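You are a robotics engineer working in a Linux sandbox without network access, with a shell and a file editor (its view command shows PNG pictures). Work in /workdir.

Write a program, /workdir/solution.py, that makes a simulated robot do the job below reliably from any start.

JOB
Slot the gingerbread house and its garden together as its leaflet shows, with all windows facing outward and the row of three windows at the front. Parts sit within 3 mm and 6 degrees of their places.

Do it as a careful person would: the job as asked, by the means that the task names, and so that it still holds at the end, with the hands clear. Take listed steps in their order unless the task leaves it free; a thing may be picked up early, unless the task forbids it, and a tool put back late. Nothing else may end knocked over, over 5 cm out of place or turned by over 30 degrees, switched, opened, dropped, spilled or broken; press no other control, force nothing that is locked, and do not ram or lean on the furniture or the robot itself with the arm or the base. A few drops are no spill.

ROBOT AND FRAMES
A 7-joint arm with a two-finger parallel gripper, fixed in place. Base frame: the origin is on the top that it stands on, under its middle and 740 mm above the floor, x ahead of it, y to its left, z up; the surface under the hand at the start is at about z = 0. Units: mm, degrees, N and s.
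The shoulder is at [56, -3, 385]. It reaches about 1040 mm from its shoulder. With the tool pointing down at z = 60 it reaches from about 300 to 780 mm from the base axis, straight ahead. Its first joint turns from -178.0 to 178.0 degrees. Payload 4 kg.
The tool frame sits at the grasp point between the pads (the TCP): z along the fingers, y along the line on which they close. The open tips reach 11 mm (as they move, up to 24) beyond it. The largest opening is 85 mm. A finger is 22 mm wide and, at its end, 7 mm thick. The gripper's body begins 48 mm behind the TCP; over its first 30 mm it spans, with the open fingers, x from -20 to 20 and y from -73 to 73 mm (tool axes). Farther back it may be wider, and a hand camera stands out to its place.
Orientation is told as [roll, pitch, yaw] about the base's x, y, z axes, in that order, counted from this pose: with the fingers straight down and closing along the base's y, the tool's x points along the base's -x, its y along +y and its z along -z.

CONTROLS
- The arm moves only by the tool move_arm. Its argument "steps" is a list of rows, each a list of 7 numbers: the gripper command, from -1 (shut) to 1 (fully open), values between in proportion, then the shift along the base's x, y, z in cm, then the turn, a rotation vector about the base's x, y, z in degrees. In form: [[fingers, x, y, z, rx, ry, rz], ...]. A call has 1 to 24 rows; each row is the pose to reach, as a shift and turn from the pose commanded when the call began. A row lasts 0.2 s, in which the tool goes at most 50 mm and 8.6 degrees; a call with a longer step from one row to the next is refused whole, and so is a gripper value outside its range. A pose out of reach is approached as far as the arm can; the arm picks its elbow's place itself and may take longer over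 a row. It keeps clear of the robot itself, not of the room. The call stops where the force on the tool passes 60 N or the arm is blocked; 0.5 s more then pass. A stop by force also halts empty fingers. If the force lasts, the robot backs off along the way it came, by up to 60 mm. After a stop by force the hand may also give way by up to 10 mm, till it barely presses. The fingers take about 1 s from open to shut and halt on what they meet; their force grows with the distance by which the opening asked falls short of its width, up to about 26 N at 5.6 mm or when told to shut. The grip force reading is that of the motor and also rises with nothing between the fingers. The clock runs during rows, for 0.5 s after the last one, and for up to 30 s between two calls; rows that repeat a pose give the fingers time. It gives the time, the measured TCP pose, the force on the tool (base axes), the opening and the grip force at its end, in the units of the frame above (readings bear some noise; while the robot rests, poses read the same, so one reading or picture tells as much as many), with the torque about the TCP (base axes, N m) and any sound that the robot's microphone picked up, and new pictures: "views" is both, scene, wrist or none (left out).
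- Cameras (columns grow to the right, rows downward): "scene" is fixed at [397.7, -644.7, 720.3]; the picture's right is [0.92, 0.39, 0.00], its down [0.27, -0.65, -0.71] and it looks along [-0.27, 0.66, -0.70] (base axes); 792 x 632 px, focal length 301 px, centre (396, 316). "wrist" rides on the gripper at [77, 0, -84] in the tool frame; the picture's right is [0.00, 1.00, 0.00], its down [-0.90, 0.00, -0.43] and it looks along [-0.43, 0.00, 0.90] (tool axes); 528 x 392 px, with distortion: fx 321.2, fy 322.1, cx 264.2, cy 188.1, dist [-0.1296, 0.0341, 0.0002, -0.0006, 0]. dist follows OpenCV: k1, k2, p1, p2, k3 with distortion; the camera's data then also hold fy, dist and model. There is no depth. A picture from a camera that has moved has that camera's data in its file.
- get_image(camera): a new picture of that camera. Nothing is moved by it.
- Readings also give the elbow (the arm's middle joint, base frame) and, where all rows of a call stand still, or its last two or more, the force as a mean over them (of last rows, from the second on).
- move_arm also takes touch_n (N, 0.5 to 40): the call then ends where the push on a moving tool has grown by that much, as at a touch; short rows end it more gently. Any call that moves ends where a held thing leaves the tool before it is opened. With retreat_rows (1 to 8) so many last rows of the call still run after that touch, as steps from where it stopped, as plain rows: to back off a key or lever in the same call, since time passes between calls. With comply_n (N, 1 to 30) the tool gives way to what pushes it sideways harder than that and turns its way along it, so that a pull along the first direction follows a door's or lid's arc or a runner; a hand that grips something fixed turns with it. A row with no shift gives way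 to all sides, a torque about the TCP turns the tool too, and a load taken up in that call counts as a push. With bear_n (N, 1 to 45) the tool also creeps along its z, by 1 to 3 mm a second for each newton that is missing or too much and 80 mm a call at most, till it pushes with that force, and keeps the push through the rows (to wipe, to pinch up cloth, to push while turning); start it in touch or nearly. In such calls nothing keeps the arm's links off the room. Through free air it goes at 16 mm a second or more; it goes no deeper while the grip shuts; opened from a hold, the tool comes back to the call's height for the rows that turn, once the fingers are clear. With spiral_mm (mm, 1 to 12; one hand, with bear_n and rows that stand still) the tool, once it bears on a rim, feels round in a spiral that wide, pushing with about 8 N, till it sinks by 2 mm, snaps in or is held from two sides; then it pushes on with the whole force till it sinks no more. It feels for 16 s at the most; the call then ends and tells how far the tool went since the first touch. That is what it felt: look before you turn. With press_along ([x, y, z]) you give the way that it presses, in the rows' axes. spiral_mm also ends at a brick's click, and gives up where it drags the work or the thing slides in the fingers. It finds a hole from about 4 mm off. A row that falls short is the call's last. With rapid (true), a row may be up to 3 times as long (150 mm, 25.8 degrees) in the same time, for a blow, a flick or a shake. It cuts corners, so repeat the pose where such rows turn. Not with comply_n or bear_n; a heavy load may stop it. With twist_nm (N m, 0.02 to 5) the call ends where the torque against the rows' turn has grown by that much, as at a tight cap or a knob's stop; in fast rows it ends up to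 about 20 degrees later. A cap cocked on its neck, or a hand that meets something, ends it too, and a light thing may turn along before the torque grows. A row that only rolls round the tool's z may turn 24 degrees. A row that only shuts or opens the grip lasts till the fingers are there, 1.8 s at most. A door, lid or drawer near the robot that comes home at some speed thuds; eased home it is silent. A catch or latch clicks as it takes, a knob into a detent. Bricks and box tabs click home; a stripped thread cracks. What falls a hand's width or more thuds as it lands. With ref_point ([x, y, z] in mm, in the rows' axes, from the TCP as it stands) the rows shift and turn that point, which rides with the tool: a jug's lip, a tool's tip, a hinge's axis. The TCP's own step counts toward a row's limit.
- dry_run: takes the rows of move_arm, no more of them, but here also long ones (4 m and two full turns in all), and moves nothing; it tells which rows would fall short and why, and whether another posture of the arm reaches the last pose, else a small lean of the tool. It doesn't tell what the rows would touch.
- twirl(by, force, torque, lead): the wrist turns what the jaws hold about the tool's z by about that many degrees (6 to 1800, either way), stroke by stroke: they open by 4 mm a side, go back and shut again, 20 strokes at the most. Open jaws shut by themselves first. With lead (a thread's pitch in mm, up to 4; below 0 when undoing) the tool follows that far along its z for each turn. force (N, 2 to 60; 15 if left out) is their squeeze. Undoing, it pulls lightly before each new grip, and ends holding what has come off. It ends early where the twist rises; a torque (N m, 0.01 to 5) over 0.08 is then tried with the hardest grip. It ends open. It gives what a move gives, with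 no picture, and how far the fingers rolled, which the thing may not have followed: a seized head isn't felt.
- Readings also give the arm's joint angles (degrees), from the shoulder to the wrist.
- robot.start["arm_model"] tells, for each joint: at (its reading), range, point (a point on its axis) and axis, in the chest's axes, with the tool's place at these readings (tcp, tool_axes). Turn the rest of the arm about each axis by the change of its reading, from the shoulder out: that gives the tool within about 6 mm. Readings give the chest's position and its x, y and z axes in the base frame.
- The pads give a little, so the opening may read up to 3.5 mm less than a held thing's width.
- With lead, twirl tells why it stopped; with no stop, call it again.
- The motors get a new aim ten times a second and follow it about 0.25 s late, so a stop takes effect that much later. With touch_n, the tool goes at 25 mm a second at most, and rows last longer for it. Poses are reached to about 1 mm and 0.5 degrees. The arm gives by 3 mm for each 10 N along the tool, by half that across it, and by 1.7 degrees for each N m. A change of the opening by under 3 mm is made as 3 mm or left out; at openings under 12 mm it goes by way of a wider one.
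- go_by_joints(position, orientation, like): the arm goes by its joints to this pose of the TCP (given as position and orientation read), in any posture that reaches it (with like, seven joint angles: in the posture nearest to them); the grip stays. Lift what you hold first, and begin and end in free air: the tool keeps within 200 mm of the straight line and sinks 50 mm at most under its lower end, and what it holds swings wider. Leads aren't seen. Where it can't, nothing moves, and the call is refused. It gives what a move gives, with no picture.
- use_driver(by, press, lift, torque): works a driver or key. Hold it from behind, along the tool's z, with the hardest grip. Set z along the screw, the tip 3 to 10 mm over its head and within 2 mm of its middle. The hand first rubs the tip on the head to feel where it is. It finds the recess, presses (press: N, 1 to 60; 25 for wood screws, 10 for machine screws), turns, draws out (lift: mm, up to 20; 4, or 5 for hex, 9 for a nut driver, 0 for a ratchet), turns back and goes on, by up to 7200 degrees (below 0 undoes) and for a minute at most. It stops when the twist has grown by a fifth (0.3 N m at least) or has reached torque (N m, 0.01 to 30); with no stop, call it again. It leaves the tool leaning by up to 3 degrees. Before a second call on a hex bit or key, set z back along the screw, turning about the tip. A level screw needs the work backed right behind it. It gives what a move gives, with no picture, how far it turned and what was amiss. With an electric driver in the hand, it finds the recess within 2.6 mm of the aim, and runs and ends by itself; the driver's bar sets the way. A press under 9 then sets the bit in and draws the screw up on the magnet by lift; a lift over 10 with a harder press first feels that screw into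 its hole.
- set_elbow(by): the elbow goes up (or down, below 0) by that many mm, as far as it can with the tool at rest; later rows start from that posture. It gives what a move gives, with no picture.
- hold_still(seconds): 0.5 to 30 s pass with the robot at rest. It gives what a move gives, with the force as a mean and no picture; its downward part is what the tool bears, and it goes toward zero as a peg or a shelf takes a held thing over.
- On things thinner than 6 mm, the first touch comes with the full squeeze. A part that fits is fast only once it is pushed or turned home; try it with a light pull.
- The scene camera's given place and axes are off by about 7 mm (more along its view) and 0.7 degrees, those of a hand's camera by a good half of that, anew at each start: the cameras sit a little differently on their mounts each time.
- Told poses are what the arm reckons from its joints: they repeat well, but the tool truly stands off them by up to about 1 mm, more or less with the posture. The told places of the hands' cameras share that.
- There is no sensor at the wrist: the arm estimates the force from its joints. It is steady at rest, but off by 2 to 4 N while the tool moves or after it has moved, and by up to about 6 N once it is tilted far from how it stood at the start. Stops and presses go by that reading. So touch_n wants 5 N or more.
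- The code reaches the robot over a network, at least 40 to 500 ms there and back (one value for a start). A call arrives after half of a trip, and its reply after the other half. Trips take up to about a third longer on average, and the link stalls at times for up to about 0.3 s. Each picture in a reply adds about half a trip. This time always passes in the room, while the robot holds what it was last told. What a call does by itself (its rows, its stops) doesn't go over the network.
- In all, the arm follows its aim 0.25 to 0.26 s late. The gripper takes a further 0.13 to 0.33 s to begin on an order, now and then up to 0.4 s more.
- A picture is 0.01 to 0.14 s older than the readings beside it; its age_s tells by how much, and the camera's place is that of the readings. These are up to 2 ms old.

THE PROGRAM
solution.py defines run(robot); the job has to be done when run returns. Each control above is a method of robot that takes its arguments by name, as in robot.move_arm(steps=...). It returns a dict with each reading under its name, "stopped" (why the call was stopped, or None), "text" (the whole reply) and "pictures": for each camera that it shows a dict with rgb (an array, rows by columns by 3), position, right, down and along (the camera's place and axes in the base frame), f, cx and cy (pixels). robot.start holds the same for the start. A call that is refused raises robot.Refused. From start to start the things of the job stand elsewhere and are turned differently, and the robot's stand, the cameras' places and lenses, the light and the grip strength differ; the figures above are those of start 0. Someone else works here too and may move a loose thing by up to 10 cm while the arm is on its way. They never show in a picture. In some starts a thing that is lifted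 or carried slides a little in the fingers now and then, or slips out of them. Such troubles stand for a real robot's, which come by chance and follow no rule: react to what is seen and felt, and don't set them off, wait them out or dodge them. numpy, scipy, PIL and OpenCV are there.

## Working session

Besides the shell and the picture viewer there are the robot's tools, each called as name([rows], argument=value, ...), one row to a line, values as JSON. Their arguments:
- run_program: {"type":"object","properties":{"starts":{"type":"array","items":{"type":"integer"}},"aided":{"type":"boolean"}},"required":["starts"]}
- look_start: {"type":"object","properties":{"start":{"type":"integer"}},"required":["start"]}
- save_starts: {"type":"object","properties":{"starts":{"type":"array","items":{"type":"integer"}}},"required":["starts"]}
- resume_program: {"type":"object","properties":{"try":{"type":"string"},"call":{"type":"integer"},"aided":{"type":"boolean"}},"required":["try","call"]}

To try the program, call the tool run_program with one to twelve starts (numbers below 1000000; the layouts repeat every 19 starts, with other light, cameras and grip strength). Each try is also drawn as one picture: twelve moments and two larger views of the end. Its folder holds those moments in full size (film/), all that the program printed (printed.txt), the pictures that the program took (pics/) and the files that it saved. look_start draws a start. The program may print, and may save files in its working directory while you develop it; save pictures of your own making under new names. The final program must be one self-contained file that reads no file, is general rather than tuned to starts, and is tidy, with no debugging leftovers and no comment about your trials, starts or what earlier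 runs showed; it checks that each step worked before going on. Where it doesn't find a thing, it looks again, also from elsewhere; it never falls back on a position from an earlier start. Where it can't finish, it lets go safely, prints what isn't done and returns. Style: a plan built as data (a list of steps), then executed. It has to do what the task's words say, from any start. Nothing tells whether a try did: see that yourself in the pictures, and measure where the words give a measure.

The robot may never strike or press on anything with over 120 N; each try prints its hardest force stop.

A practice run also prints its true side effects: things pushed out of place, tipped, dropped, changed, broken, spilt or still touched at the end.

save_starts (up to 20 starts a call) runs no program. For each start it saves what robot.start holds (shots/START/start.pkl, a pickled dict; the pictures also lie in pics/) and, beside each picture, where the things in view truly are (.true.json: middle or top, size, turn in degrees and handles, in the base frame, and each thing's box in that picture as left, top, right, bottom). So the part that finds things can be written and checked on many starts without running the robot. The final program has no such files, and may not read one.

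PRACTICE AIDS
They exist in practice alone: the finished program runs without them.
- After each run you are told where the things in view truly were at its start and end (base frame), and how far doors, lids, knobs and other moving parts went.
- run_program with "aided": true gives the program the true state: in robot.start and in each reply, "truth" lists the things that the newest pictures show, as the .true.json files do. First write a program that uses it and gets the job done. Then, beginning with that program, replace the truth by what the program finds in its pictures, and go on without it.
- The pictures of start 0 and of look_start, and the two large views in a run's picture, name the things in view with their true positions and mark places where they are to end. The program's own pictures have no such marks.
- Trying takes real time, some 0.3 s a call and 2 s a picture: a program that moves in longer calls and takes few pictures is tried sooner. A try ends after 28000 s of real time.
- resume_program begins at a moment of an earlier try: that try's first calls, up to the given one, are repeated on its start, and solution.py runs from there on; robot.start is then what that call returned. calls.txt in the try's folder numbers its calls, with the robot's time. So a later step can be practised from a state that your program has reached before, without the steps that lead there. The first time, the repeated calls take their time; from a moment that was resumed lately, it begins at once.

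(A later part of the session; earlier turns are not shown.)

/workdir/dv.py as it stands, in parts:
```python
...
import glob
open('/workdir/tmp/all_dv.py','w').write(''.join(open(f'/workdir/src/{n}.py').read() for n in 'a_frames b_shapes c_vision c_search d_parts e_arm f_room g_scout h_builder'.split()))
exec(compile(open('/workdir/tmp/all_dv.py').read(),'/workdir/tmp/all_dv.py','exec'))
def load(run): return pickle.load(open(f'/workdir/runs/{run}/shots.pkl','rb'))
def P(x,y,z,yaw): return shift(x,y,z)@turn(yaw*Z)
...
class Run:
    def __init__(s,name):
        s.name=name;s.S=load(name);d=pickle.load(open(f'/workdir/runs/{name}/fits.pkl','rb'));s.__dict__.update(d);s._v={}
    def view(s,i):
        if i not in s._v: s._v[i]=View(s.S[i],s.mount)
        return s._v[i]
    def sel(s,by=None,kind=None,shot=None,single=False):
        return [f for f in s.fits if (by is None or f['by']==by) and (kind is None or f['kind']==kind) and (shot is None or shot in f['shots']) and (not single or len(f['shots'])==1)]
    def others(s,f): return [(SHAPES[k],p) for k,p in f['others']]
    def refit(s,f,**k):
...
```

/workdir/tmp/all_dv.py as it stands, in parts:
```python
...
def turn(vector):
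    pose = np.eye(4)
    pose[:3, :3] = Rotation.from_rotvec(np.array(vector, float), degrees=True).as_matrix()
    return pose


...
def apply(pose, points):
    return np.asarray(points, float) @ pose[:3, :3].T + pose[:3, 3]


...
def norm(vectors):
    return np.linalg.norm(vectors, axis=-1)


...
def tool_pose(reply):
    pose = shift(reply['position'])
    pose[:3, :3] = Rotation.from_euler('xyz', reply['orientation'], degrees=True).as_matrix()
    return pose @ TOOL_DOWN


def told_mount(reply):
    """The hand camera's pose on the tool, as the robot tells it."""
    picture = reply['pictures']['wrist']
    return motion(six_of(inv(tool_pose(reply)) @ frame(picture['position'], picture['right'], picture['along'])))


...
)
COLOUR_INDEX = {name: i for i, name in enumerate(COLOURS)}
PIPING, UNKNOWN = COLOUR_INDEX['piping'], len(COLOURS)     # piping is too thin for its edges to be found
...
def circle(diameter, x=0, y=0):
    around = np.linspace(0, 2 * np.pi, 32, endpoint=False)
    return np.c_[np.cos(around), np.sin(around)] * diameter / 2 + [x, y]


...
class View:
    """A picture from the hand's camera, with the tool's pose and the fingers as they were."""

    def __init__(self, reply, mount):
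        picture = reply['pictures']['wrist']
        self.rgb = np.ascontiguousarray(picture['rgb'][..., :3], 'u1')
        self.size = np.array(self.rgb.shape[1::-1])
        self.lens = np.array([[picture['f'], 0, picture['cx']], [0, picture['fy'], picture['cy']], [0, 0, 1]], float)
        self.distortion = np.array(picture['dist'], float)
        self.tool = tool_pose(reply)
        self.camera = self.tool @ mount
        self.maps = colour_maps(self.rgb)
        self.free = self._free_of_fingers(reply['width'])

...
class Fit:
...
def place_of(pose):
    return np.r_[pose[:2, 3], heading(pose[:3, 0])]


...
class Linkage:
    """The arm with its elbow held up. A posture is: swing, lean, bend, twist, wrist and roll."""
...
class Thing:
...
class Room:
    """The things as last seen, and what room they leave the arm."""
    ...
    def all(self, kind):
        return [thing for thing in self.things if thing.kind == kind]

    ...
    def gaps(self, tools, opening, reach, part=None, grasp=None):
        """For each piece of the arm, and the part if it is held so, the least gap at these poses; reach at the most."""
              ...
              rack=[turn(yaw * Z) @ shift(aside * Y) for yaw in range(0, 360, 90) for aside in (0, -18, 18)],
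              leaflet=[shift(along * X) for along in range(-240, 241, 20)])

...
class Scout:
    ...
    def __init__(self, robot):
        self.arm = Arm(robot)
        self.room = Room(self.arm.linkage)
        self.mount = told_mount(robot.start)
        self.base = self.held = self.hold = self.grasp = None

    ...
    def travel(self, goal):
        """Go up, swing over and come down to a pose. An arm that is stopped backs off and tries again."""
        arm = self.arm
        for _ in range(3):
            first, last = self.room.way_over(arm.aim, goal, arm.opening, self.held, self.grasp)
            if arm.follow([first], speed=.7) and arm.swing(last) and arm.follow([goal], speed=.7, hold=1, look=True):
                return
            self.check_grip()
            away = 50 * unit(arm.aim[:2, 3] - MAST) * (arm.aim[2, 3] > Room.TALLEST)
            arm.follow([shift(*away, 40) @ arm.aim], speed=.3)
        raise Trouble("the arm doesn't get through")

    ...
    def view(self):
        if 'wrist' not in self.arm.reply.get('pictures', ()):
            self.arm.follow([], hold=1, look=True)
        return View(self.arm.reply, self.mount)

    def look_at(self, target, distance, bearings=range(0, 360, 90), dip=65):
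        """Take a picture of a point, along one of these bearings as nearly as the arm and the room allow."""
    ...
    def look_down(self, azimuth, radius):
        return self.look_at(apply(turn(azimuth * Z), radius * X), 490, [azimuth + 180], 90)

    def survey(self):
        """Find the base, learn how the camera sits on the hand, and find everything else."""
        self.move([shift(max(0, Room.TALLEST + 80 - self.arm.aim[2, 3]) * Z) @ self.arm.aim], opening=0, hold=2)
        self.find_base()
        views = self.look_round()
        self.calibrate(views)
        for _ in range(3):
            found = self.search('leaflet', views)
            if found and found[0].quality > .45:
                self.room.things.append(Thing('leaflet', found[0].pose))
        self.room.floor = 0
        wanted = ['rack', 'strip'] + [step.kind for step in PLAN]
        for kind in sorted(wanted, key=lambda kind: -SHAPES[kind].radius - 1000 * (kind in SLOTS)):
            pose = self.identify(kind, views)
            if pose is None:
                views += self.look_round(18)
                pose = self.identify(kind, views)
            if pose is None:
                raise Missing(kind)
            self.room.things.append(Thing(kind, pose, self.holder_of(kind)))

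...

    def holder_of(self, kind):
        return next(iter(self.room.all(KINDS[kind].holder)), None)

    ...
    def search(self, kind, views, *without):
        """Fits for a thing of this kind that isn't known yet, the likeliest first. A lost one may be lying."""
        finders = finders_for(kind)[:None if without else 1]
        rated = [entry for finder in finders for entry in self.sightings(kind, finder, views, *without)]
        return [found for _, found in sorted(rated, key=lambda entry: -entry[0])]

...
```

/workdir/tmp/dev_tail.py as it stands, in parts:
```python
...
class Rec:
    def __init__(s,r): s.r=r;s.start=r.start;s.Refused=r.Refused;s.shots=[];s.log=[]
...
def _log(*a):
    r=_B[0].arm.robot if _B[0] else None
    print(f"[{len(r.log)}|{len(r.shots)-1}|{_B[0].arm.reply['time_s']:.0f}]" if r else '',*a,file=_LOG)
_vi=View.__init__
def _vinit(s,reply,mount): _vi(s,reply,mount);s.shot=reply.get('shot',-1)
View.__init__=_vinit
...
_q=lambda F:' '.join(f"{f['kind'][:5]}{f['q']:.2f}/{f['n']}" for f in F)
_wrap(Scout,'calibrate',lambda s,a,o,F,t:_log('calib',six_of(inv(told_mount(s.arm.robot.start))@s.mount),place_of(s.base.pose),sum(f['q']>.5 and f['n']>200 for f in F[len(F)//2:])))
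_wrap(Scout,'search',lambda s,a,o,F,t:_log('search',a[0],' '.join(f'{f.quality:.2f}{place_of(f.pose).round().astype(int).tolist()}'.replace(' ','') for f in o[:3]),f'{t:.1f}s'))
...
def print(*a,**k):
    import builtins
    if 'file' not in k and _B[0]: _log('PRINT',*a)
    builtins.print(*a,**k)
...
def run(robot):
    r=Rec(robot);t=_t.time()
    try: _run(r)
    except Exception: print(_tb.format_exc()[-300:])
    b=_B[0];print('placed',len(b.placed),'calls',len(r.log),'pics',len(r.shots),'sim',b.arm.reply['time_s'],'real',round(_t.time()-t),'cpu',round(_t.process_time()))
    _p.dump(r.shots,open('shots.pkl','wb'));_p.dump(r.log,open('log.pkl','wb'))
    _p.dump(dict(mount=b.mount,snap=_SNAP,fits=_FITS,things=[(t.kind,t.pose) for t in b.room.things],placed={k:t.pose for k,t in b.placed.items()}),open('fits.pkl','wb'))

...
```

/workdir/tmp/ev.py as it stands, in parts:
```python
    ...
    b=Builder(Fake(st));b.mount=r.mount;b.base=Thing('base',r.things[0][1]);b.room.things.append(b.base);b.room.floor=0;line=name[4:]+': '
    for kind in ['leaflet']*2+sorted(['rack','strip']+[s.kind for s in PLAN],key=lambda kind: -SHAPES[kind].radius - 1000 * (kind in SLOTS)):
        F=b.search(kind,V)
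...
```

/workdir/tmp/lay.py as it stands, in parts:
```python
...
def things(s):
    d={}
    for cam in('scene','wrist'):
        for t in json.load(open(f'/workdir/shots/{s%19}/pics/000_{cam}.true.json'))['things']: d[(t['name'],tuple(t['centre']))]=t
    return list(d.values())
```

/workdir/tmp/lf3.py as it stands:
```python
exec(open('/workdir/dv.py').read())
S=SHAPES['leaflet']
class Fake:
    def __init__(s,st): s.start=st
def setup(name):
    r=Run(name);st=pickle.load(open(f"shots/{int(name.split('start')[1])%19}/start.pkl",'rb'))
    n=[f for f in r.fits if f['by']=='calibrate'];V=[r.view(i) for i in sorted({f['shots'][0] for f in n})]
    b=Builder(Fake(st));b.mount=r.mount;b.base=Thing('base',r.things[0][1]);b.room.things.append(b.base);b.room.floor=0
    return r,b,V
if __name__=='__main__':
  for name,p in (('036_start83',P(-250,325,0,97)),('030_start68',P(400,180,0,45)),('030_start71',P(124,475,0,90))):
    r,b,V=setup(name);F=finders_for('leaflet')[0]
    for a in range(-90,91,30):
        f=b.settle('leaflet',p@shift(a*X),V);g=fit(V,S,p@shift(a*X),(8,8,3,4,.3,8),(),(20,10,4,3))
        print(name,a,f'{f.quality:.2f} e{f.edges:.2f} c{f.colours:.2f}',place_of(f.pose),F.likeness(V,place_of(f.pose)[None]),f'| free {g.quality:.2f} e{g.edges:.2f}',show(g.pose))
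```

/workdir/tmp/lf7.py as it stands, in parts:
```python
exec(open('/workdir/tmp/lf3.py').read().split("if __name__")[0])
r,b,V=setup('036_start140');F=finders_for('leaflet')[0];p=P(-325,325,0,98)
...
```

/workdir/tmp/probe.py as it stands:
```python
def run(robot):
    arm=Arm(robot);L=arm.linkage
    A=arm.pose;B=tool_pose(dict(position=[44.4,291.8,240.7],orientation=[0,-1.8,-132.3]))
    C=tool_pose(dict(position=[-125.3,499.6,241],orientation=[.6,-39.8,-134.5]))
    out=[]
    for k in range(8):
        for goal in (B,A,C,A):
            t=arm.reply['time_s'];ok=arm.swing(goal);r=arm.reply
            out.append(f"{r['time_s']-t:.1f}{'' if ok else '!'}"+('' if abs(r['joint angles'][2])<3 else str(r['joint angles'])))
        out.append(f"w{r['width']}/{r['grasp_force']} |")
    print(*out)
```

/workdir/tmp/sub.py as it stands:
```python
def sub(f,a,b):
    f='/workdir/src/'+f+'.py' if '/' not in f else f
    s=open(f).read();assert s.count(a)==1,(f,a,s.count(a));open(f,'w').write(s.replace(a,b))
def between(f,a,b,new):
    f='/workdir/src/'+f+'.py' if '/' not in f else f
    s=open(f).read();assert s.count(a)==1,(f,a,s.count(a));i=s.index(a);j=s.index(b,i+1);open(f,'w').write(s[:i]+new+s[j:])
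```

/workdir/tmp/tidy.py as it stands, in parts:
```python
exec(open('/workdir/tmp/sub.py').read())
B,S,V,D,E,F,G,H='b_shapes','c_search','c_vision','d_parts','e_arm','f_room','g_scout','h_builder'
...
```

View /workdir/tmp/sh.png

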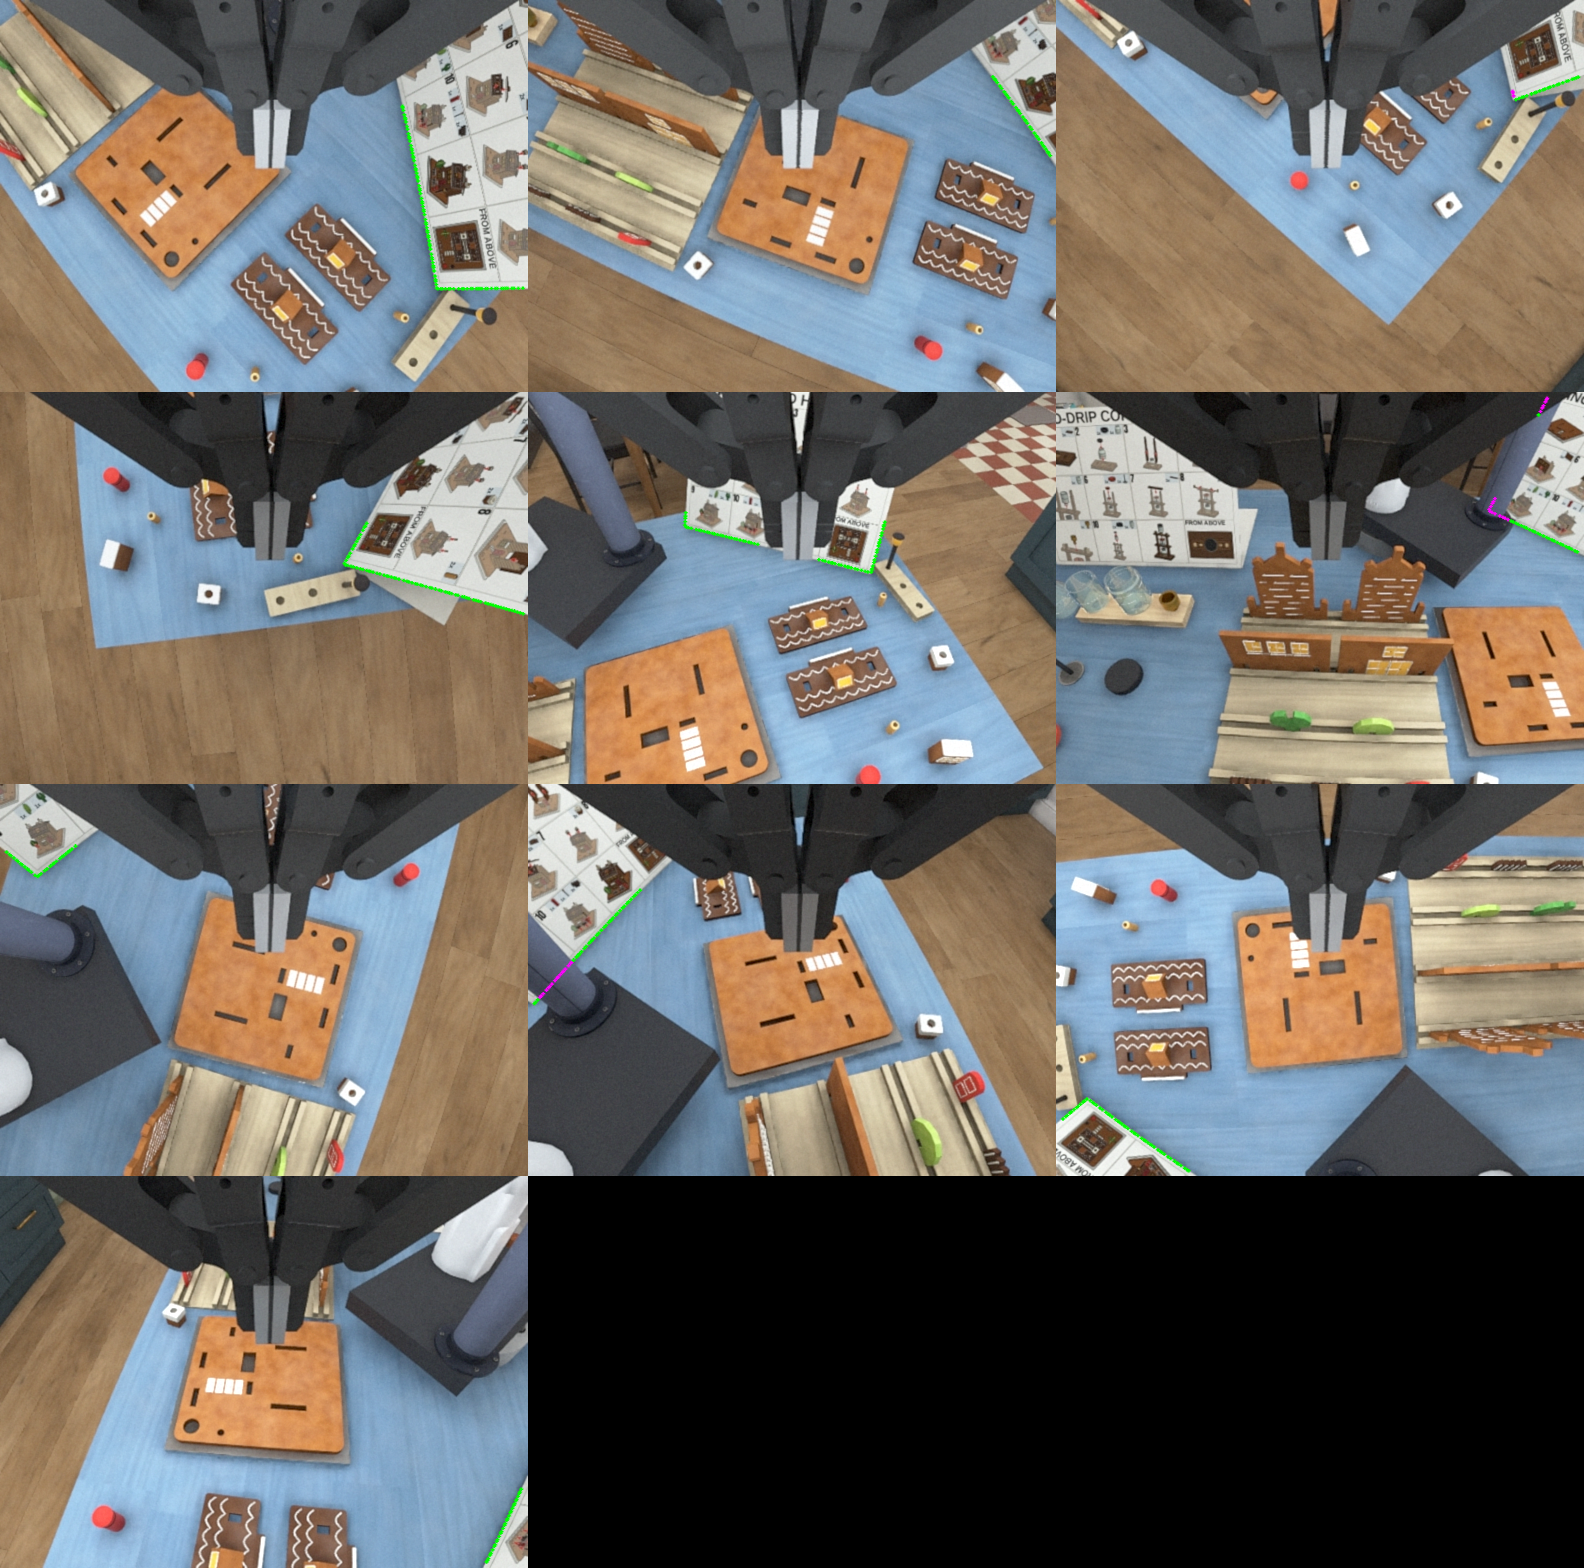

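```bash
cd /workdir && cat > tmp/lf8.py <<'E'
exec(open('/workdir/dv.py').read())
T={}
for ls,p in (((0,1,2,4,11,13,15),(-319,-424,45)),((3,),(458,-353,135)),((5,7),(423,-320,135)),((6,16),(-249,-353,45)),((8,9,10,12,14,17),(73,-427,90)),((18,),(495,-389,135))):
    for l in ls: T[l]=P(p[0],p[1],0,p[2])
d=pickle.load(open('tmp/lf2.pkl','rb'))
for l in sorted(d):
    st=pickle.load(open(f'shots/{l}/start.pkl','rb'));room=Room(Linkage(st));room.floor=-1000;room.things=[Thing('leaflet',T[l])];s=''
    for name,_ in d[l]:
        log=pickle.load(open(f'runs/{name}/log.pkl','rb'));tools=[tool_pose(o) for n,k,o in log]
        tools=[t for t in tools if norm(t[:2,3]-T[l][:2,3])<520]
        g=[room.gaps([t],40,200).min() for t in tools] or [200]
        s+=f' {min(g):.0f}'
    print(l,s,flush=True)
E
OMP_NUM_THREADS=1 python tmp/lf8.py
```

```text
0  143 143
1  169
2  145 200 146
3  191 160
4  200 121 121
5  200 200 156
6  200 138
7  200 151 200 127 200 169 200 200
8  200 168
9  200 168
10  143 200 144
11  200 133
12  200 154 200
13  125 200 126
14  200 142 142
15  200 200 132
16  200 80 142
17  144 145 145
18  136 137
```

```bash
cd /workdir && python - <<'E'
exec(open('tmp/sub.py').read())
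sub('g_scout',"range(-240, 241, 20)","range(-125, 126, 25)")
between('g_scout',"        for _ in range(3):\n            found = self.search('leaflet', views)","        self.room.floor = 0","        self.find_leaflets(views)\n")
sub('g_scout',"""    def holder_of(self, kind):
""","""    def find_leaflets(self, views):
        \"\"\"This kit's leaflet and its neighbour's stand in the arm's way.\"\"\"
        for _ in range(5):
            found = max(self.search('leaflet', views), key=lambda found: found.quality, default=Fit(None))
            if found.quality > .58:
                self.room.things.append(Thing('leaflet', found.pose))
            if len(self.room.all('leaflet')) == 2:
                return

    def holder_of(self, kind):
""")
E
cat > tmp/lf4.py <<'E'
exec(open('/workdir/tmp/lf3.py').read().split("if __name__")[0])
d=pickle.load(open('tmp/lf2.pkl','rb'));part=int(sys.argv[1])
for l in sorted(d)[part::2]:
    line=f'{l}'
    for name,_ in d[l]:
        r,b,V=setup(name)
        for rep in range(2 if l==7 else 1):
            b.room.things[1:]=[];t=time.time();b.find_leaflets(V)
            line+=' | '+' '.join(str(p).replace(', ',',') for p in sorted((place_of(x.pose).round().astype(int).tolist() for x in b.room.all('leaflet')),key=lambda p:-p[1]))+f' {time.time()-t:.0f}s'
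    print(line,flush=True)
E
export OMP_NUM_THREADS=1; python tmp/lf4.py 0 > tmp/o0 2>&1 & sleep 3; python tmp/lf4.py 1 > tmp/o1 2>&1; wait; sort -n tmp/o0 tmp/o1
```

```text
0 | [325,224,31] [-321,-424,45] 7s | [326,222,31] [-399,-501,46] 6s
1 | [328,248,57] [-396,-502,46] 6s
2 | [325,186,55] [-396,-499,45] 7s | [324,185,55] [-394,-498,46] 11s | [326,186,55] [-469,-573,45] 10s
3 | [-272,332,130] [534,-429,136] 6s | [-271,333,130] [532,-431,135] 5s
4 | [316,255,43] [-397,-498,45] 6s | [315,255,43] [-392,-498,45] 6s | [315,255,43] [-393,-498,45] 7s
5 | [-284,337,136] [424,-320,135] 6s | [-284,337,136] [423,-319,135] 9s | [-283,336,136] [422,-318,135] 6s
6 | [353,258,43] [-249,-352,45] 9s | [354,258,43] [-323,-425,45] 6s
7 | [-325,325,98] [498,-394,135] 6s | [-325,325,98] [498,-394,135] 6s | [-326,325,98] [499,-396,135] 6s | [-326,325,98] [497,-392,135] 13s | [-325,325,98] [497,-393,135] 6s | [-325,325,98] [497,-393,135] 5s | [-325,326,98] [423,-320,135] 5s | [-325,326,98] [498,-395,135] 6s | [-325,325,98] [496,-393,135] 7s | [-325,325,98] [496,-392,135] 6s | [-326,325,97] [499,-395,135] 6s | [-326,325,97] [498,-395,135] 7s | [-325,325,98] [497,-393,135] 6s | [-325,325,98] [497,-393,135] 6s | [-325,325,98] [497,-396,135] 9s | [-325,325,98] [498,-396,135] 6s
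8 | [14,502,89] [74,-427,90] 7s | [15,502,88] [73,-427,90] 6s
9 | [39,514,98] [73,-530,90] 6s | [38,515,98] [73,-429,90] 6s
10 | [85,506,87] [72,-427,90] 6s | [83,506,87] [74,-429,90] 6s | [85,506,87] [74,-427,90] 6s
11 | [338,215,45] [-395,-498,45] 6s | [338,215,45] [-320,-425,45] 6s
12 | [11,517,89] [74,-426,90] 7s | [11,517,89] [74,-426,90] 6s | [13,517,89] [75,-425,90] 7s
13 | [350,256,40] [-395,-497,45] 6s | [350,258,40] 14s | [350,257,40] [-394,-498,45] 6s
14 | [50,475,90] [73,-532,90] 8s | [50,475,90] [72,-530,90] 8s | [50,476,89] [72,-432,90] 6s
15 | [328,243,49] [-393,-496,45] 6s | [329,244,49] [-393,-499,46] 6s | [328,243,49] [-401,-500,45] 6s
16 | [340,285,50] [-326,-428,45] 6s | [340,285,50] [-327,-431,46] 5s | [340,285,50] [-250,-354,45] 9s
17 | [73,-424,90] [72,-641,91] 6s | [23,514,95] [75,-635,90] 6s | [23,514,95] [71,-639,90] 7s
18 | [-298,389,152] [568,-462,135] 6s | [-298,388,152] [570,-465,136] 9s
```

```bash
cd /workdir && python - <<'E'
exec(open('tmp/sub.py').read())
between('g_scout',"        for _ in range(5):\n            found = max(self.search('leaflet'","    def holder_of","""        for _ in range(5):
            known = self.room.all('leaflet')
            fits = [found for found in self.search('leaflet', views)
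                    if found.quality > .58 and all(norm((found.pose - other.pose)[:3, 3]) > 420 for other in known)]
            if fits:
                self.room.things.append(Thing('leaflet', max(fits, key=lambda found: found.quality).pose))
            if fits and known:
                return

""")
E
cat tmp/wb*.py | head -80; ls tmp/wb*
```

```text
exec(open('/workdir/dv.py').read())
runs=[n for v in pickle.load(open('tmp/lf2.pkl','rb')).values() for n,_ in v];D={}
for name in runs:
    r=Run(name);n=[f for f in r.fits if f['by']=='calibrate'];ids=sorted({f['shots'][0] for f in n})
    scene=[(SHAPES[k],p) for k,p in r.things[:1]];B=r.things[0][1]
    col={k:[] for k in('table','hand','pad','ginger','icing')}
    for i in ids:
        v=r.view(i);im=cv2.GaussianBlur(v.rgb.astype('f4'),(0,0),1)
        t=(v.maps[COLOUR_INDEX['table']]>200)&v.free
        if t.sum()>3000: col['table'].append(np.median(im[t],0))
        col['hand'].append(np.median(im[330:385,200:330].reshape(-1,3),0))
        col['pad'].append(np.median(np.r_[im[235:265,252:259].reshape(-1,3),im[235:265,268:275].reshape(-1,3)],0))
        for k,pts in (('ginger',[(x,y,24) for x in (-20,0,20) for y in (10,40,70)]),('icing',[(26,-35.5-14*j,24.5) for j in range(4)])):
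            px=v.project(apply(B,pts));px=px[v.shows(px)]
            if len(px)>2: col[k].append(np.median(im[v.cell(px)],0))
    D[name]={k:np.array(c) for k,c in col.items()}
pickle.dump(D,open('tmp/wb.pkl','wb'))
import pickle,numpy as np
np.set_printoptions(precision=3,suppress=True,linewidth=200)
D=pickle.load(open('/workdir/tmp/wb.pkl','rb'))
ch=lambda a:np.log(a[...,[0,2]]/a[...,1:2])
K=('table','hand','pad','ginger','icing')
M={k:np.array([np.median(ch(d[k]),0) for d in D.values()]) for k in K}
for k in K: print(k,'mean',M[k].mean(0),'sd',M[k].std(0),'within run',np.mean([ch(d[k]).std(0) for d in D.values()],0),'level',np.percentile([np.median(d[k][:,1]) for d in D.values()],[0,50,100]),'| sd after table',(M[k]-M['table']).std(0),'hand',(M[k]-M['hand']).std(0),'pad',(M[k]-M['pad']).std(0))
o=np.argsort(M['table'][:,0]);N=list(D)
for i in list(o[:6])+list(o[-5:]): print(N[i],*[(k,M[k][i]-M[k].mean(0)) for k in K])
import pickle,numpy as np,cv2,glob
np.set_printoptions(precision=3,suppress=True,linewidth=200)
R=[]
for n in list(range(1000,1159))+[121]:
    st=pickle.load(open(f'/workdir/shots/{n}/start.pkl','rb'));o=[]
    for c in('wrist','scene'):
        rgb=st['pictures'][c]['rgb'][...,:3].astype('f4');im=cv2.GaussianBlur(rgb,(0,0),1.5);h,s,v=cv2.cvtColor(im/255,cv2.COLOR_RGB2HSV).transpose(2,0,1)
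        t=(h>185)&(h<235)&(s>.2)&(v>.3);m=np.median(im[t],0) if t.sum()>2000 else np.full(3,np.nan)
        g=rgb[...,1];hp=g-cv2.GaussianBlur(g,(0,0),1);noise=np.median(abs(hp[t]))*1.48 if t.sum()>2000 else np.nan
        gr=np.hypot(cv2.Sobel(g,5,1,0),cv2.Sobel(g,5,0,1))/8;gr2=np.hypot(*[cv2.Sobel(cv2.GaussianBlur(g,(0,0),1.5),5,a,1-a) for a in(0,1)])/8
        o+=[np.log(m[0]/m[1])+.272,np.log(m[2]/m[1])-.196,m[1],noise,np.percentile(gr,99.7)/np.percentile(gr2,99.7)]
    R.append([n]+o)
R=np.array(R);np.save('/workdir/tmp/wb3.npy',R)
print(np.nanpercentile(R[:,1:],[0,2,10,50,90,98,100],axis=0))
d=np.hypot(R[:,1]-np.nanmedian(R[:,1]),R[:,2]-np.nanmedian(R[:,2]))
print('cast');print(R[np.argsort(-np.nan_to_num(d))[:14]]);print('dark');print(R[np.argsort(R[:,3])[:4]]);print('blur');print(R[np.argsort(R[:,5])[:4]]);print('noisy');print(R[np.argsort(-np.nan_to_num(R[:,4]))[:4]])
import pickle,numpy as np,cv2,glob,sys
def ch(f):
    im=cv2.GaussianBlur(cv2.imread(f)[...,::-1].astype('f4'),(0,0),1.5);h,s,v=cv2.cvtColor(im/255,cv2.COLOR_RGB2HSV).transpose(2,0,1)
    t=(h>185)&(h<235)&(s>.2)&(v>.3);m=np.median(im[t],0) if t.sum()>2000 else np.full(3,np.nan)
    return np.log(m[0]/m[1])+.272,np.log(m[2]/m[1])-.196,m[1]
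for run in sys.argv[1:]:
    fs=sorted(glob.glob(f'/workdir/runs/{run}/pics/*_wrist.png'));fs=fs[:8]+fs[8::max(1,len(fs)//14)]
    print(run,' '.join('%.0f/%.0f/%.0f'%(100*a,100*b,c) for a,b,c in map(ch,fs)))
tmp/wb.pkl
tmp/wb.py
tmp/wb2.py
tmp/wb3.npy
tmp/wb3.py
tmp/wb4.py
```

```bash
cd /workdir && python tmp/wb2.py
```

```text
table mean [-0.272  0.196] sd [0.03  0.023] within run [0.008 0.009] level [125.685 140.161 165.331] | sd after table [0. 0.] hand [0.01  0.009] pad [0.018 0.032]
hand mean [ 0.009 -0.023] sd [0.038 0.029] within run [0.029 0.03 ] level [31.304 38.07  47.191] | sd after table [0.01  0.009] hand [0. 0.] pad [0.017 0.029]
pad mean [-0.001 -0.016] sd [0.037 0.04 ] within run [0.04  0.043] level [ 62.088 123.916 162.311] | sd after table [0.018 0.032] hand [0.017 0.029] pad [0. 0.]
ginger mean [ 0.488 -0.609] sd [0.032 0.032] within run [0.011 0.018] level [110.137 122.15  151.658] | sd after table [0.013 0.015] hand [0.016 0.012] pad [0.019 0.031]
icing mean [ 0.006 -0.006] sd [0.01  0.009] within run [0.007 0.005] level [231.872 252.707 254.831] | sd after table [0.026 0.02 ] hand [0.034 0.025] pad [0.033 0.036]
036_start121 ('table', array([-0.149,  0.09 ], dtype=float32)) ('hand', array([-0.196,  0.114], dtype=float32)) ('pad', array([-0.172,  0.101], dtype=float32)) ('ginger', array([-0.144,  0.127], dtype=float32)) ('icing', array([-0.009,  0.005], dtype=float32))
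024_start50 ('table', array([-0.055,  0.012], dtype=float32)) ('hand', array([-0.071,  0.022], dtype=float32)) ('pad', array([-0.046,  0.013], dtype=float32)) ('ginger', array([-0.064,  0.027], dtype=float32)) ('icing', array([-0.006,  0.003], dtype=float32))
026_start58 ('table', array([-0.038,  0.014], dtype=float32)) ('hand', array([-0.04 ,  0.014], dtype=float32)) ('pad', array([-0.029,  0.008], dtype=float32)) ('ginger', array([-0.041,  0.021], dtype=float32)) ('icing', array([ 0.001, -0.006], dtype=float32))
030_start65 ('table', array([-0.035,  0.007], dtype=float32)) ('hand', array([-0.046,  0.007], dtype=float32)) ('pad', array([-0.018, -0.01 ], dtype=float32)) ('ginger', array([-0.023,  0.015], dtype=float32)) ('icing', array([-0.005,  0.003], dtype=float32))
023_start32 ('table', array([-0.031,  0.024], dtype=float32)) ('hand', array([-0.044,  0.026], dtype=float32)) ('pad', array([-0.034,  0.022], dtype=float32)) ('ginger', array([-0.023,  0.02 ], dtype=float32)) ('icing', array([-0.006,  0.004], dtype=float32))
026_start52 ('table', array([-0.025,  0.009], dtype=float32)) ('hand', array([-0.029,  0.01 ], dtype=float32)) ('pad', array([-0.029,  0.019], dtype=float32)) ('ginger', array([-0.007,  0.005], dtype=float32)) ('icing', array([-0.019,  0.014], dtype=float32))
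026_start64 ('table', array([ 0.03 , -0.007], dtype=float32)) ('hand', array([ 0.038, -0.   ], dtype=float32)) ('pad', array([0.016, 0.016], dtype=float32)) ('ginger', array([ 0.017, -0.012], dtype=float32)) ('icing', array([0.014, 0.003], dtype=float32))
024_start45 ('table', array([ 0.035, -0.006], dtype=float32)) ('hand', array([ 0.041, -0.007], dtype=float32)) ('pad', array([0.029, 0.006], dtype=float32)) ('ginger', array([ 0.042, -0.028], dtype=float32)) ('icing', array([-0.001, -0.001], dtype=float32))
024_start51 ('table', array([ 0.038, -0.021], dtype=float32)) ('hand', array([ 0.05 , -0.039], dtype=float32)) ('pad', array([ 0.072, -0.051], dtype=float32)) ('ginger', array([ 0.05 , -0.041], dtype=float32)) ('icing', array([-0.004, -0.003], dtype=float32))
024_start42 ('table', array([ 0.039, -0.04 ], dtype=float32)) ('hand', array([ 0.052, -0.057], dtype=float32)) ('pad', array([ 0.037, -0.028], dtype=float32)) ('ginger', array([ 0.033, -0.043], dtype=float32)) ('icing', array([ 0.027, -0.019], dtype=float32))
026_start59 ('table', array([ 0.043, -0.018], dtype=float32)) ('hand', array([ 0.059, -0.041], dtype=float32)) ('pad', array([ 0.044, -0.023], dtype=float32)) ('ginger', array([ 0.035, -0.019], dtype=float32)) ('icing', array([ 0.012, -0.004], dtype=float32))
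```

```bash
cd /workdir && python - <<'E'
exec(open('tmp/sub.py').read())
sub('c_vision',"""    def __init__(self, reply, mount):
        picture = reply['pictures']['wrist']
        self.rgb = np.ascontiguousarray(picture['rgb'][..., :3], 'u1')
""","""    def __init__(self, reply, mount, cast):
        picture = reply['pictures']['wrist']
        self.rgb = np.ascontiguousarray(np.minimum(picture['rgb'][..., :3] / cast + .5, 255), 'u1')
""")
sub('b_shapes',"""COLOUR_INDEX = {""","""TABLE_RGB = (.762, 1, 1.217)        # in white light
COLOUR_INDEX = {""")
sub('g_scout',"""        self.mount = told_mount(robot.start)
""","""        self.mount, self.casts = told_mount(robot.start), []
""")
sub('g_scout',"return View(self.arm.reply, self.mount)","return View(self.arm.reply, self.mount, np.median(self.casts or [1], 0))")
sub('g_scout',"""        return self.look_at(apply(turn(azimuth * Z), radius * X), 490, [azimuth + 180], 90)
""","""        \"\"\"A picture from right above. The table in it tells the camera's colour cast.\"\"\"
        view = self.look_at(apply(turn(azimuth * Z), radius * X), 490, [azimuth + 180], 90)
        table = view.free & (view.maps[COLOUR_INDEX['table']] > 127)
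        if table.mean() > .1:
            cast = np.median(self.arm.reply['pictures']['wrist']['rgb'][table, :3], 0) / TABLE_RGB
            self.casts.append(cast / cast[1])
        return self.view()
""")
sub('/workdir/tmp/dev_tail.py',"def _vinit(s,reply,mount): _vi(s,reply,mount);","def _vinit(s,reply,mount,cast): _vi(s,reply,mount,cast);")
sub('/workdir/tmp/dev_tail.py',"dict(mount=b.mount,snap=_SNAP,","dict(mount=b.mount,cast=np.median(b.casts or [1],0),snap=_SNAP,")
sub('/workdir/tmp/dev_tail.py',"_log('calib',","_log('calib','cast',np.median(s.casts or [1],0),len(s.casts),")
sub('/workdir/dv.py',"""s._v[i]=View(s.S[i],s.mount)""","""s._v[i]=View(s.S[i],s.mount,s.cast)""")
sub('/workdir/dv.py',"""s.__dict__.update(d);s._v={}""","""s.__dict__.update(d);s._v={}
        if 'cast' not in d:
            C=[]
            for o in s.S[:11]:
                v=View(o,s.mount,np.median(C or [1],0));t=v.free&(v.maps[COLOUR_INDEX['table']]>127)
                if t.mean()>.1: c=np.median(o['pictures']['wrist']['rgb'][t,:3],0)/TABLE_RGB;C.append(c/c[1])
            s.cast=np.median(C or [1],0)""")
sub('/workdir/tmp/ev.py',"""    for kind in ['leaflet']*2+sorted(""","""    b.find_leaflets(V);line+=f"{r.cast} {[place_of(t.pose).round().tolist() for t in b.room.all('leaflet')]} "
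    for kind in sorted(""")
E
cat tmp/data.py | head -20; export OMP_NUM_THREADS=1; python tmp/ev.py 036_start121 036_start83 > tmp/o0 2>&1 & sleep 3; python tmp/ev.py 023_start36 024_start51 > tmp/o1 2>&1; wait; cat tmp/o0 tmp/o1
```

```text
exec(open('/workdir/dv.py').read())
RUNS=['014_start%d'%s for s in (0,3,4,7,10,13)]+['015_start%d'%s for s in (16,18,9)]
KIND={'gingerbread base':'base','gingerbread gable':'gable','gingerbread front wall':'front_wall','gingerbread back wall':'back_wall','gingerbread roof':'roof','chimney stack':'stack','wafer chimney pot':'pot','biscuit railing':'railing','iced biscuit door':'door','gingerbread bay window':'bay','tree trunk biscuit':'trunk','tree crown biscuit':'crown','liquorice lamp post':'lamp'}
def truth(S):
    d={}
    for s in S:
        T=s['truth'];T=T['things'] if isinstance(T,dict) else T
        for t in T: d[t['name'],tuple(t['centre'])]=t
    out=[]
    for t in d.values():
        k=KIND.get(t['name'],'pillar_box' if 'pillar' in t['name'] or 'post box' in t['name'] else t['name'])
        p=P(*t['centre'][:2],t['foot_top_z'][0],t['yaw'])
        out.append((k,p@shift(0,2,0) if k=='roof' else p))
    return out
def calib(S,mount,B):
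    for spans in ((20,10,4),(4,2)):
        V=[View(s,mount) for s in S];obs=[]
        for v in V:
            f=fit([v],SHAPES['base'],B,[9,9,9,2,2,2],spans=spans)
            if f.quality>.5 and f.count>250: obs.append((v.tool,inv(v.camera)@f.pose,f.spread+np.diag([.3,.3,.3,.1,.1,.06])**2))
start121: [0.86 1.   1.09] [[-325.0, 326.0, 98.0], [497.0, -395.0, 135.0]] rack 48/80 strip 77/80(17/68) gable 76/81 gable 72/82(14/62) front 66/80(63/80) BAD[159.  -1. 180.] back_ 51/79(54/69) BAD[-161.    0.   -0.] roof 75/81 roof 75/79(13/52) lamp 85/79(2/34) trunk 74/91(14/61) crown 82/89 door 73/88(7/47) bay 89/90(20/66) raili 82/82 raili 75/84(35/74) pilla 88/80(13/54) stack 79/86 stack 66/87(10/67) pot 56/67 pot 51/67(30/34)  [374. 190. 135.] [130, 130, 35, 35, -55, -55, -130, -129, -129]
   plan: bay 3/-20 door 1/10 gabl 1/10 gabl 3/30 back 3/10 fron 1/10 roof inf/NONE roof 3/10 stac 1/10 stac 3/-10 pot 4/20 pot 2/0 trun 3/30 crow 4/10 rail 3/0 rail 3/10 pill 1/0 lamp 4/20 
start83: [0.99 1.   0.99] [[498.0, -396.0, 135.0], [-325.0, 325.0, 98.0]] rack 46/79 strip 80/78(18/68) gable 81/79 gable 78/82(20/65) front 71/79(67/82) back_ 79/80(54/69) roof 78/83 roof 77/81(30/47) lamp 85/78(2/33) trunk 80/86(14/61) crown 84/90(15/71) door 75/87(9/61) bay 92/91(23/65) raili 81/84 raili 79/84(41/75) pilla 95/82(21/51) stack 84/88 stack 73/88(16/58) pot 58/69 pot 65/70(29/50)  [374. 190. 135.] [131, 130, 36, 36, -55, -55, -129, -128, -128]
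   plan: bay 3/-20 door 1/10 gabl 1/10 gabl 3/30 back 4/10 fron 1/10 roof inf/NONE roof 3/10 stac 1/10 stac 3/-10 pot 4/20 pot 2/0 trun 3/30 crow 4/10 rail 3/0 rail 3/10 pill 1/0 lamp 4/20 
start36: [1.   1.   0.97] [[72.0, -641.0, 91.0], [23.0, 514.0, 95.0]] rack 57/81 strip 84/86(19/75) gable 78/85 gable 80/81(9/69) front 79/82(77/82) back_ 84/81(39/67) roof 76/85 roof 78/82(20/58) lamp 86/83(1/29) trunk 86/92(19/69) crown 92/94(23/67) door 81/89(8/57) bay 98/87(15/66) raili 87/85 raili 87/85(49/68) pilla 83/76(20/45) stack 91/90 stack 85/87(19/48) pot 74/75 pot 72/71(17/40)  [383. -44.  86.] [130, 130, 35, 35, -55, -55, -130, -129, -129]
   plan: bay 1/10 door 1/0 gabl 1/20 gabl 2/30 back 3/10 fron 2/10 roof 2/20 roof 1/0 stac 1/0 stac 1/0 pot 2/0 pot 2/0 trun 4/30 crow 4/20 rail 2/0 rail 2/10 pill 3/30 lamp 1/10 
start51: [1.04 1.   0.98] [[350.0, 258.0, 40.0], [-321.0, -425.0, 45.0]] rack 57/80 strip 84/87(17/76) gable 81/82 gable 74/83(11/57) front 78/83(47/78) back_ 81/82(49/63) roof 82/88 roof 81/83(18/66) lamp 81/84(2/30) trunk 85/92(15/69) crown 93/94 door 79/89(6/59) BAD[   0.   -2. -180.] bay 91/93(16/65) raili 77/88 raili 76/85(39/69) pilla 93/80(14/51) stack 87/87 stack 85/87(15/57) pot 71/73 pot 61/71(24/42)  [ 132. -385.   40.] [130, 131, 36, 35, -55, -55, -130, -129, -129]
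   plan: bay 1/10 door 1/10 gabl 1/20 gabl 0/0 back 1/10 fron 1/0 roof inf/NONE roof 1/10 stac 1/10 stac 1/0 pot 2/0 pot 2/0 trun 3/30 crow 4/10 rail 3/10 rail 3/0 pill 1/0 lamp 0/0 
```

```bash
cd /workdir && cat runs/045_start83/printed.txt | cut -c1-2500; ls runs/045_start83; cat runs/045_start83/calls.txt | cut -c1-200 | tail -50
```

```text
2.9 2.3 2.4 2.5 w31.6/1.5 | 2.4 2.5 2.4 2.4 w31.6/1.2 | 3.3 2.8 2.4 2.4 w31.6/1.7 | 2.5 2.4 2.4 2.4 w31.6/1.7 | 3.6[84.2, 14.2, -8.5, 126.7, 0.9, 40.6, -45.6] 2.4 3.1 2.5 w85.3/0.1 | 3.3 2.8 2.4 2.5 w85.3/0.0 | 3.5[84.6, 14.3, -7.9, 126.6, 0.8, 40.6, -45.4] 2.4 2.4 2.4 w85.3/0.0 | 3.3 3.1 2.4 2.4 w85.3/0.1 |
calls.txt
film
film.png
printed.txt
solution.py
278 585.4 s move_arm
279 587.1 s move_arm
280 588.7 s move_arm
281 590.1 s move_arm
282 592.0 s move_arm
283 593.8 s move_arm
284 595.5 s move_arm
285 597.4 s go_by_joints
286 598.4 s move_arm
287 600.1 s move_arm
288 602.4 s go_by_joints
289 603.4 s move_arm
290 605.1 s move_arm
291 606.5 s move_arm
292 608.7 s move_arm
293 610.3 s move_arm
294 613.0 s move_arm
295 614.4 s go_by_joints
296 617.3 s go_by_joints
297 619.6 s go_by_joints
298 622.0 s go_by_joints
299 624.5 s go_by_joints
300 626.9 s go_by_joints
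301 629.4 s go_by_joints
302 631.8 s go_by_joints
303 634.2 s go_by_joints
304 637.5 s go_by_joints
305 640.3 s go_by_joints
306 642.7 s go_by_joints
307 645.1 s go_by_joints
308 647.6 s go_by_joints
309 650.0 s go_by_joints
310 652.4 s go_by_joints
311 654.8 s go_by_joints
312 658.4 s move_arm
313 660.8 s go_by_joints
314 663.9 s go_by_joints
315 666.4 s go_by_joints
316 669.7 s go_by_joints
317 672.5 s go_by_joints
318 674.9 s go_by_joints
319 677.4 s go_by_joints
320 680.9 s move_arm
321 683.3 s go_by_joints
322 685.7 s go_by_joints
323 688.1 s go_by_joints
324 691.4 s go_by_joints
325 694.5 s go_by_joints
326 696.9 s go_by_joints
327 699.3 s go_by_joints
```

```bash
cd /workdir && sed -n 285,305p runs/033_start83/calls.txt | cut -c1-260; cat runs/033_start83/printed.txt | cut -c1-300
```

```text
285 597.4 s go_by_joints
286 598.4 s move_arm
287 600.1 s move_arm
288 602.4 s go_by_joints
289 603.4 s move_arm
290 605.1 s move_arm
291 606.5 s move_arm
292 608.7 s move_arm
293 610.3 s move_arm
294 613.0 s move_arm
295 615.4 s go_by_joints
296 618.8 s go_by_joints
297 619.8 s move_arm
298 621.5 s move_arm
299 622.4 s move_arm
300 624.2 s move_arm
301 625.8 s move_arm
302 626.7 s move_arm
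303 629.0 s move_arm
304 630.1 s move_arm
305 631.3 s move_arm
back roof: it has slipped out of the fingers
Not done: back roof, front roof, left stack, right stack, left pot, right pot, trunk, crown, left railing, right railing, pillar box, lamp post (a roof is nowhere to be seen)
```

```bash
cd /workdir && cat > tmp/gj5.py <<'E'
exec(open('/workdir/dv.py').read())
d=pickle.load(open('tmp/lf2.pkl','rb'));R=[]
for l in sorted(d):
    for name,_ in d[l]:
        log=pickle.load(open(f'runs/{name}/log.pkl','rb'));rows=[]
        for (n0,k0,o0),(n,k,o) in zip(log,log[1:]):
            if n=='go_by_joints':
                dj=abs(np.array(o['joint angles'])-o0['joint angles'])
                rows.append([l,o['time_s']-o0['time_s'],n0=='go_by_joints',*dj,*o0['position'],*o['position'],o['width'],*o0['joint angles'],*o['joint angles']])
        R.append(np.array(rows))
pickle.dump(R,open('tmp/gj5.pkl','wb'))
import re
print(o['text'][:900])
T=set()
for n,k,o in log:
    if n=='go_by_joints': T.add(re.sub(r'[-\d.]+','#',o['text'])[:700])
print(len(T));print(*list(T)[:4],sep='\n=====\n')
E
OMP_NUM_THREADS=1 python tmp/gj5.py; grep -h refused runs/03*/dev.txt | cut -d']' -f2- | sort | uniq -c
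```

```text
time_s: 1362.5
position: [224.3, 502.0, 302.7]
orientation: [0.0, -14.6, -136.5]
wrist_force: [2.1, -1.1, -2.4]
moment: [0.04, 0.46, -0.29]
width: 0.0
grasp_force: 23.1
joint angles: [68.0, 44.4, -0.6, 60.9, -5.7, 87.9, -24.0]
elbow: [174.9, 271.0, 684.9]
joints allow a turn about the tool's z of: [170.0, -230.0]
chest position: [-0.0, 0.2, 384.9]
chest axes: [[1.0, 0.0, 0.0], [0.0, 1.0, 0.0], [0.0, 0.0, 1.0]]
1
time_s: #
position: [#, #, #]
orientation: [#, #, #]
wrist_force: [#, #, #]
moment: [#, #, #]
width: #
grasp_force: #
joint angles: [#, #, #, #, #, #, #]
elbow: [#, #, #]
chest position: [#, #, #]
chest axes: [[#, #, #], [#, #, #], [#, #, #]]
    110    refused go_by_joints it found no way there; nothing moved
```

```bash
cd /workdir && cat > tmp/gj6.py <<'E'
import pickle,numpy as np,cv2
np.set_printoptions(precision=2,suppress=True,linewidth=200)
R=np.concatenate([r for r in pickle.load(open('/workdir/tmp/gj5.pkl','rb')) if len(r)])
t=R[:,1];dj=R[:,3:10];m=dj.max(1);print(len(R))
im=np.full((700,1500,3),255,'u1')
for r,x,y in zip(R,m,t):
    if r[2]: cv2.circle(im,(int(x*5)+20,int(690-y*90)),2,(0,0,255),-1)
    else: cv2.circle(im,(int(x*5)+20,int(690-y*90)),1,(160,160,160),-1)
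# expected duration: low quantile in bins
b=(m//5).astype(int);q={k:np.percentile(t[b==k],30) for k in set(b)};ex=t-np.array([q[k] for k in b])
for r,e in zip(R,ex):
    for p in (r[10:13],r[13:16]):
        if e<.7: cv2.circle(im,(int(1050+p[0]*.45),int(350-p[1]*.45)),1,(190,190,190),-1)
for r,e in zip(R,ex):
    if e>=.7 and r[2]: cv2.line(im,*[(int(1050+p[0]*.45),int(350-p[1]*.45)) for p in (r[10:13],r[13:16])],(0,0,255),1)
cv2.circle(im,(int(1050-65*.45),int(350-120*.45)),14,(255,0,0),2);cv2.circle(im,(1050,350),5,(0,0,0),-1)
cv2.imwrite('/workdir/tmp/sh.png',im)
s=R[:,2]>0;print(s.sum(),(ex[s]>.7).mean());print(np.c_[R[:,0],t,ex,m,R[:,10:17],R[:,17],R[:,24]][s&(ex>.7)][:40])
E
python tmp/gj6.py
```

```text
5011
1191 0.012594458438287154
[[   0.     3.1    0.8   33.3  568.8   40.5  437.   715.   197.6  264.1    0.     0.1   16.2]
 [   0.     3.1    0.8   33.2  567.4   41.   436.6  714.   199.   264.1    0.     0.1   16.3]
 [   1.     3.2    0.9   32.1  232.  -304.9  318.1  388.2 -173.9  318.2    7.6  -59.9  -27.8]
 [   1.     3.1    1.    29.9  623.8  -69.   196.2  458.1  -90.   257.6   27.    -7.1  -14.1]
 [   1.     3.     0.9   29.8  581.6 -118.7  198.4  392.2 -175.7  282.5   12.2  -12.6  -25.7]
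 [   9.     2.8    0.9   23.5  427.   565.4  219.2  208.9  715.9  253.6    0.    54.2   76.4]
 [  11.     3.2    0.9   31.5  606.5    3.8  282.5  628.7  350.6  182.     0.    -0.2   31.3]
 [  12.     2.4    0.7   16.3  217.   406.3  383.   363.8  260.7  381.1    0.    69.4   53.1]
 [  13.     3.1    0.8   30.   600.4   36.5  305.4  734.2  -27.4  214.     0.     5.9   -2. ]
 [  15.     2.7    0.8   24.5  358.9 -464.   192.2  139.  -576.9  198.5    0.   -57.3  -81.8]
 [  15.     2.6    0.7   23.2  666.3   14.8  223.3  653.4  254.6  252.6    0.    -0.5   22.7]
 [  16.     2.9    0.8   29.3  632.4  228.6  381.9  649.2  -42.8  399.6    0.    19.8   -9.5]
 [  16.     3.2    0.9   33.7  521.  -265.6  403.4  315.7 -390.1  403.     0.   -31.8  -54.7]
 [  16.     3.1    0.8   33.1  413.6  292.2  354.   167.8  425.2  378.5    0.    40.7   73.8]
 [  18.     2.8    0.9   23.9  171.   533.2  286.2  -44.9  673.2  177.9    0.    76.8   98.2]]
```

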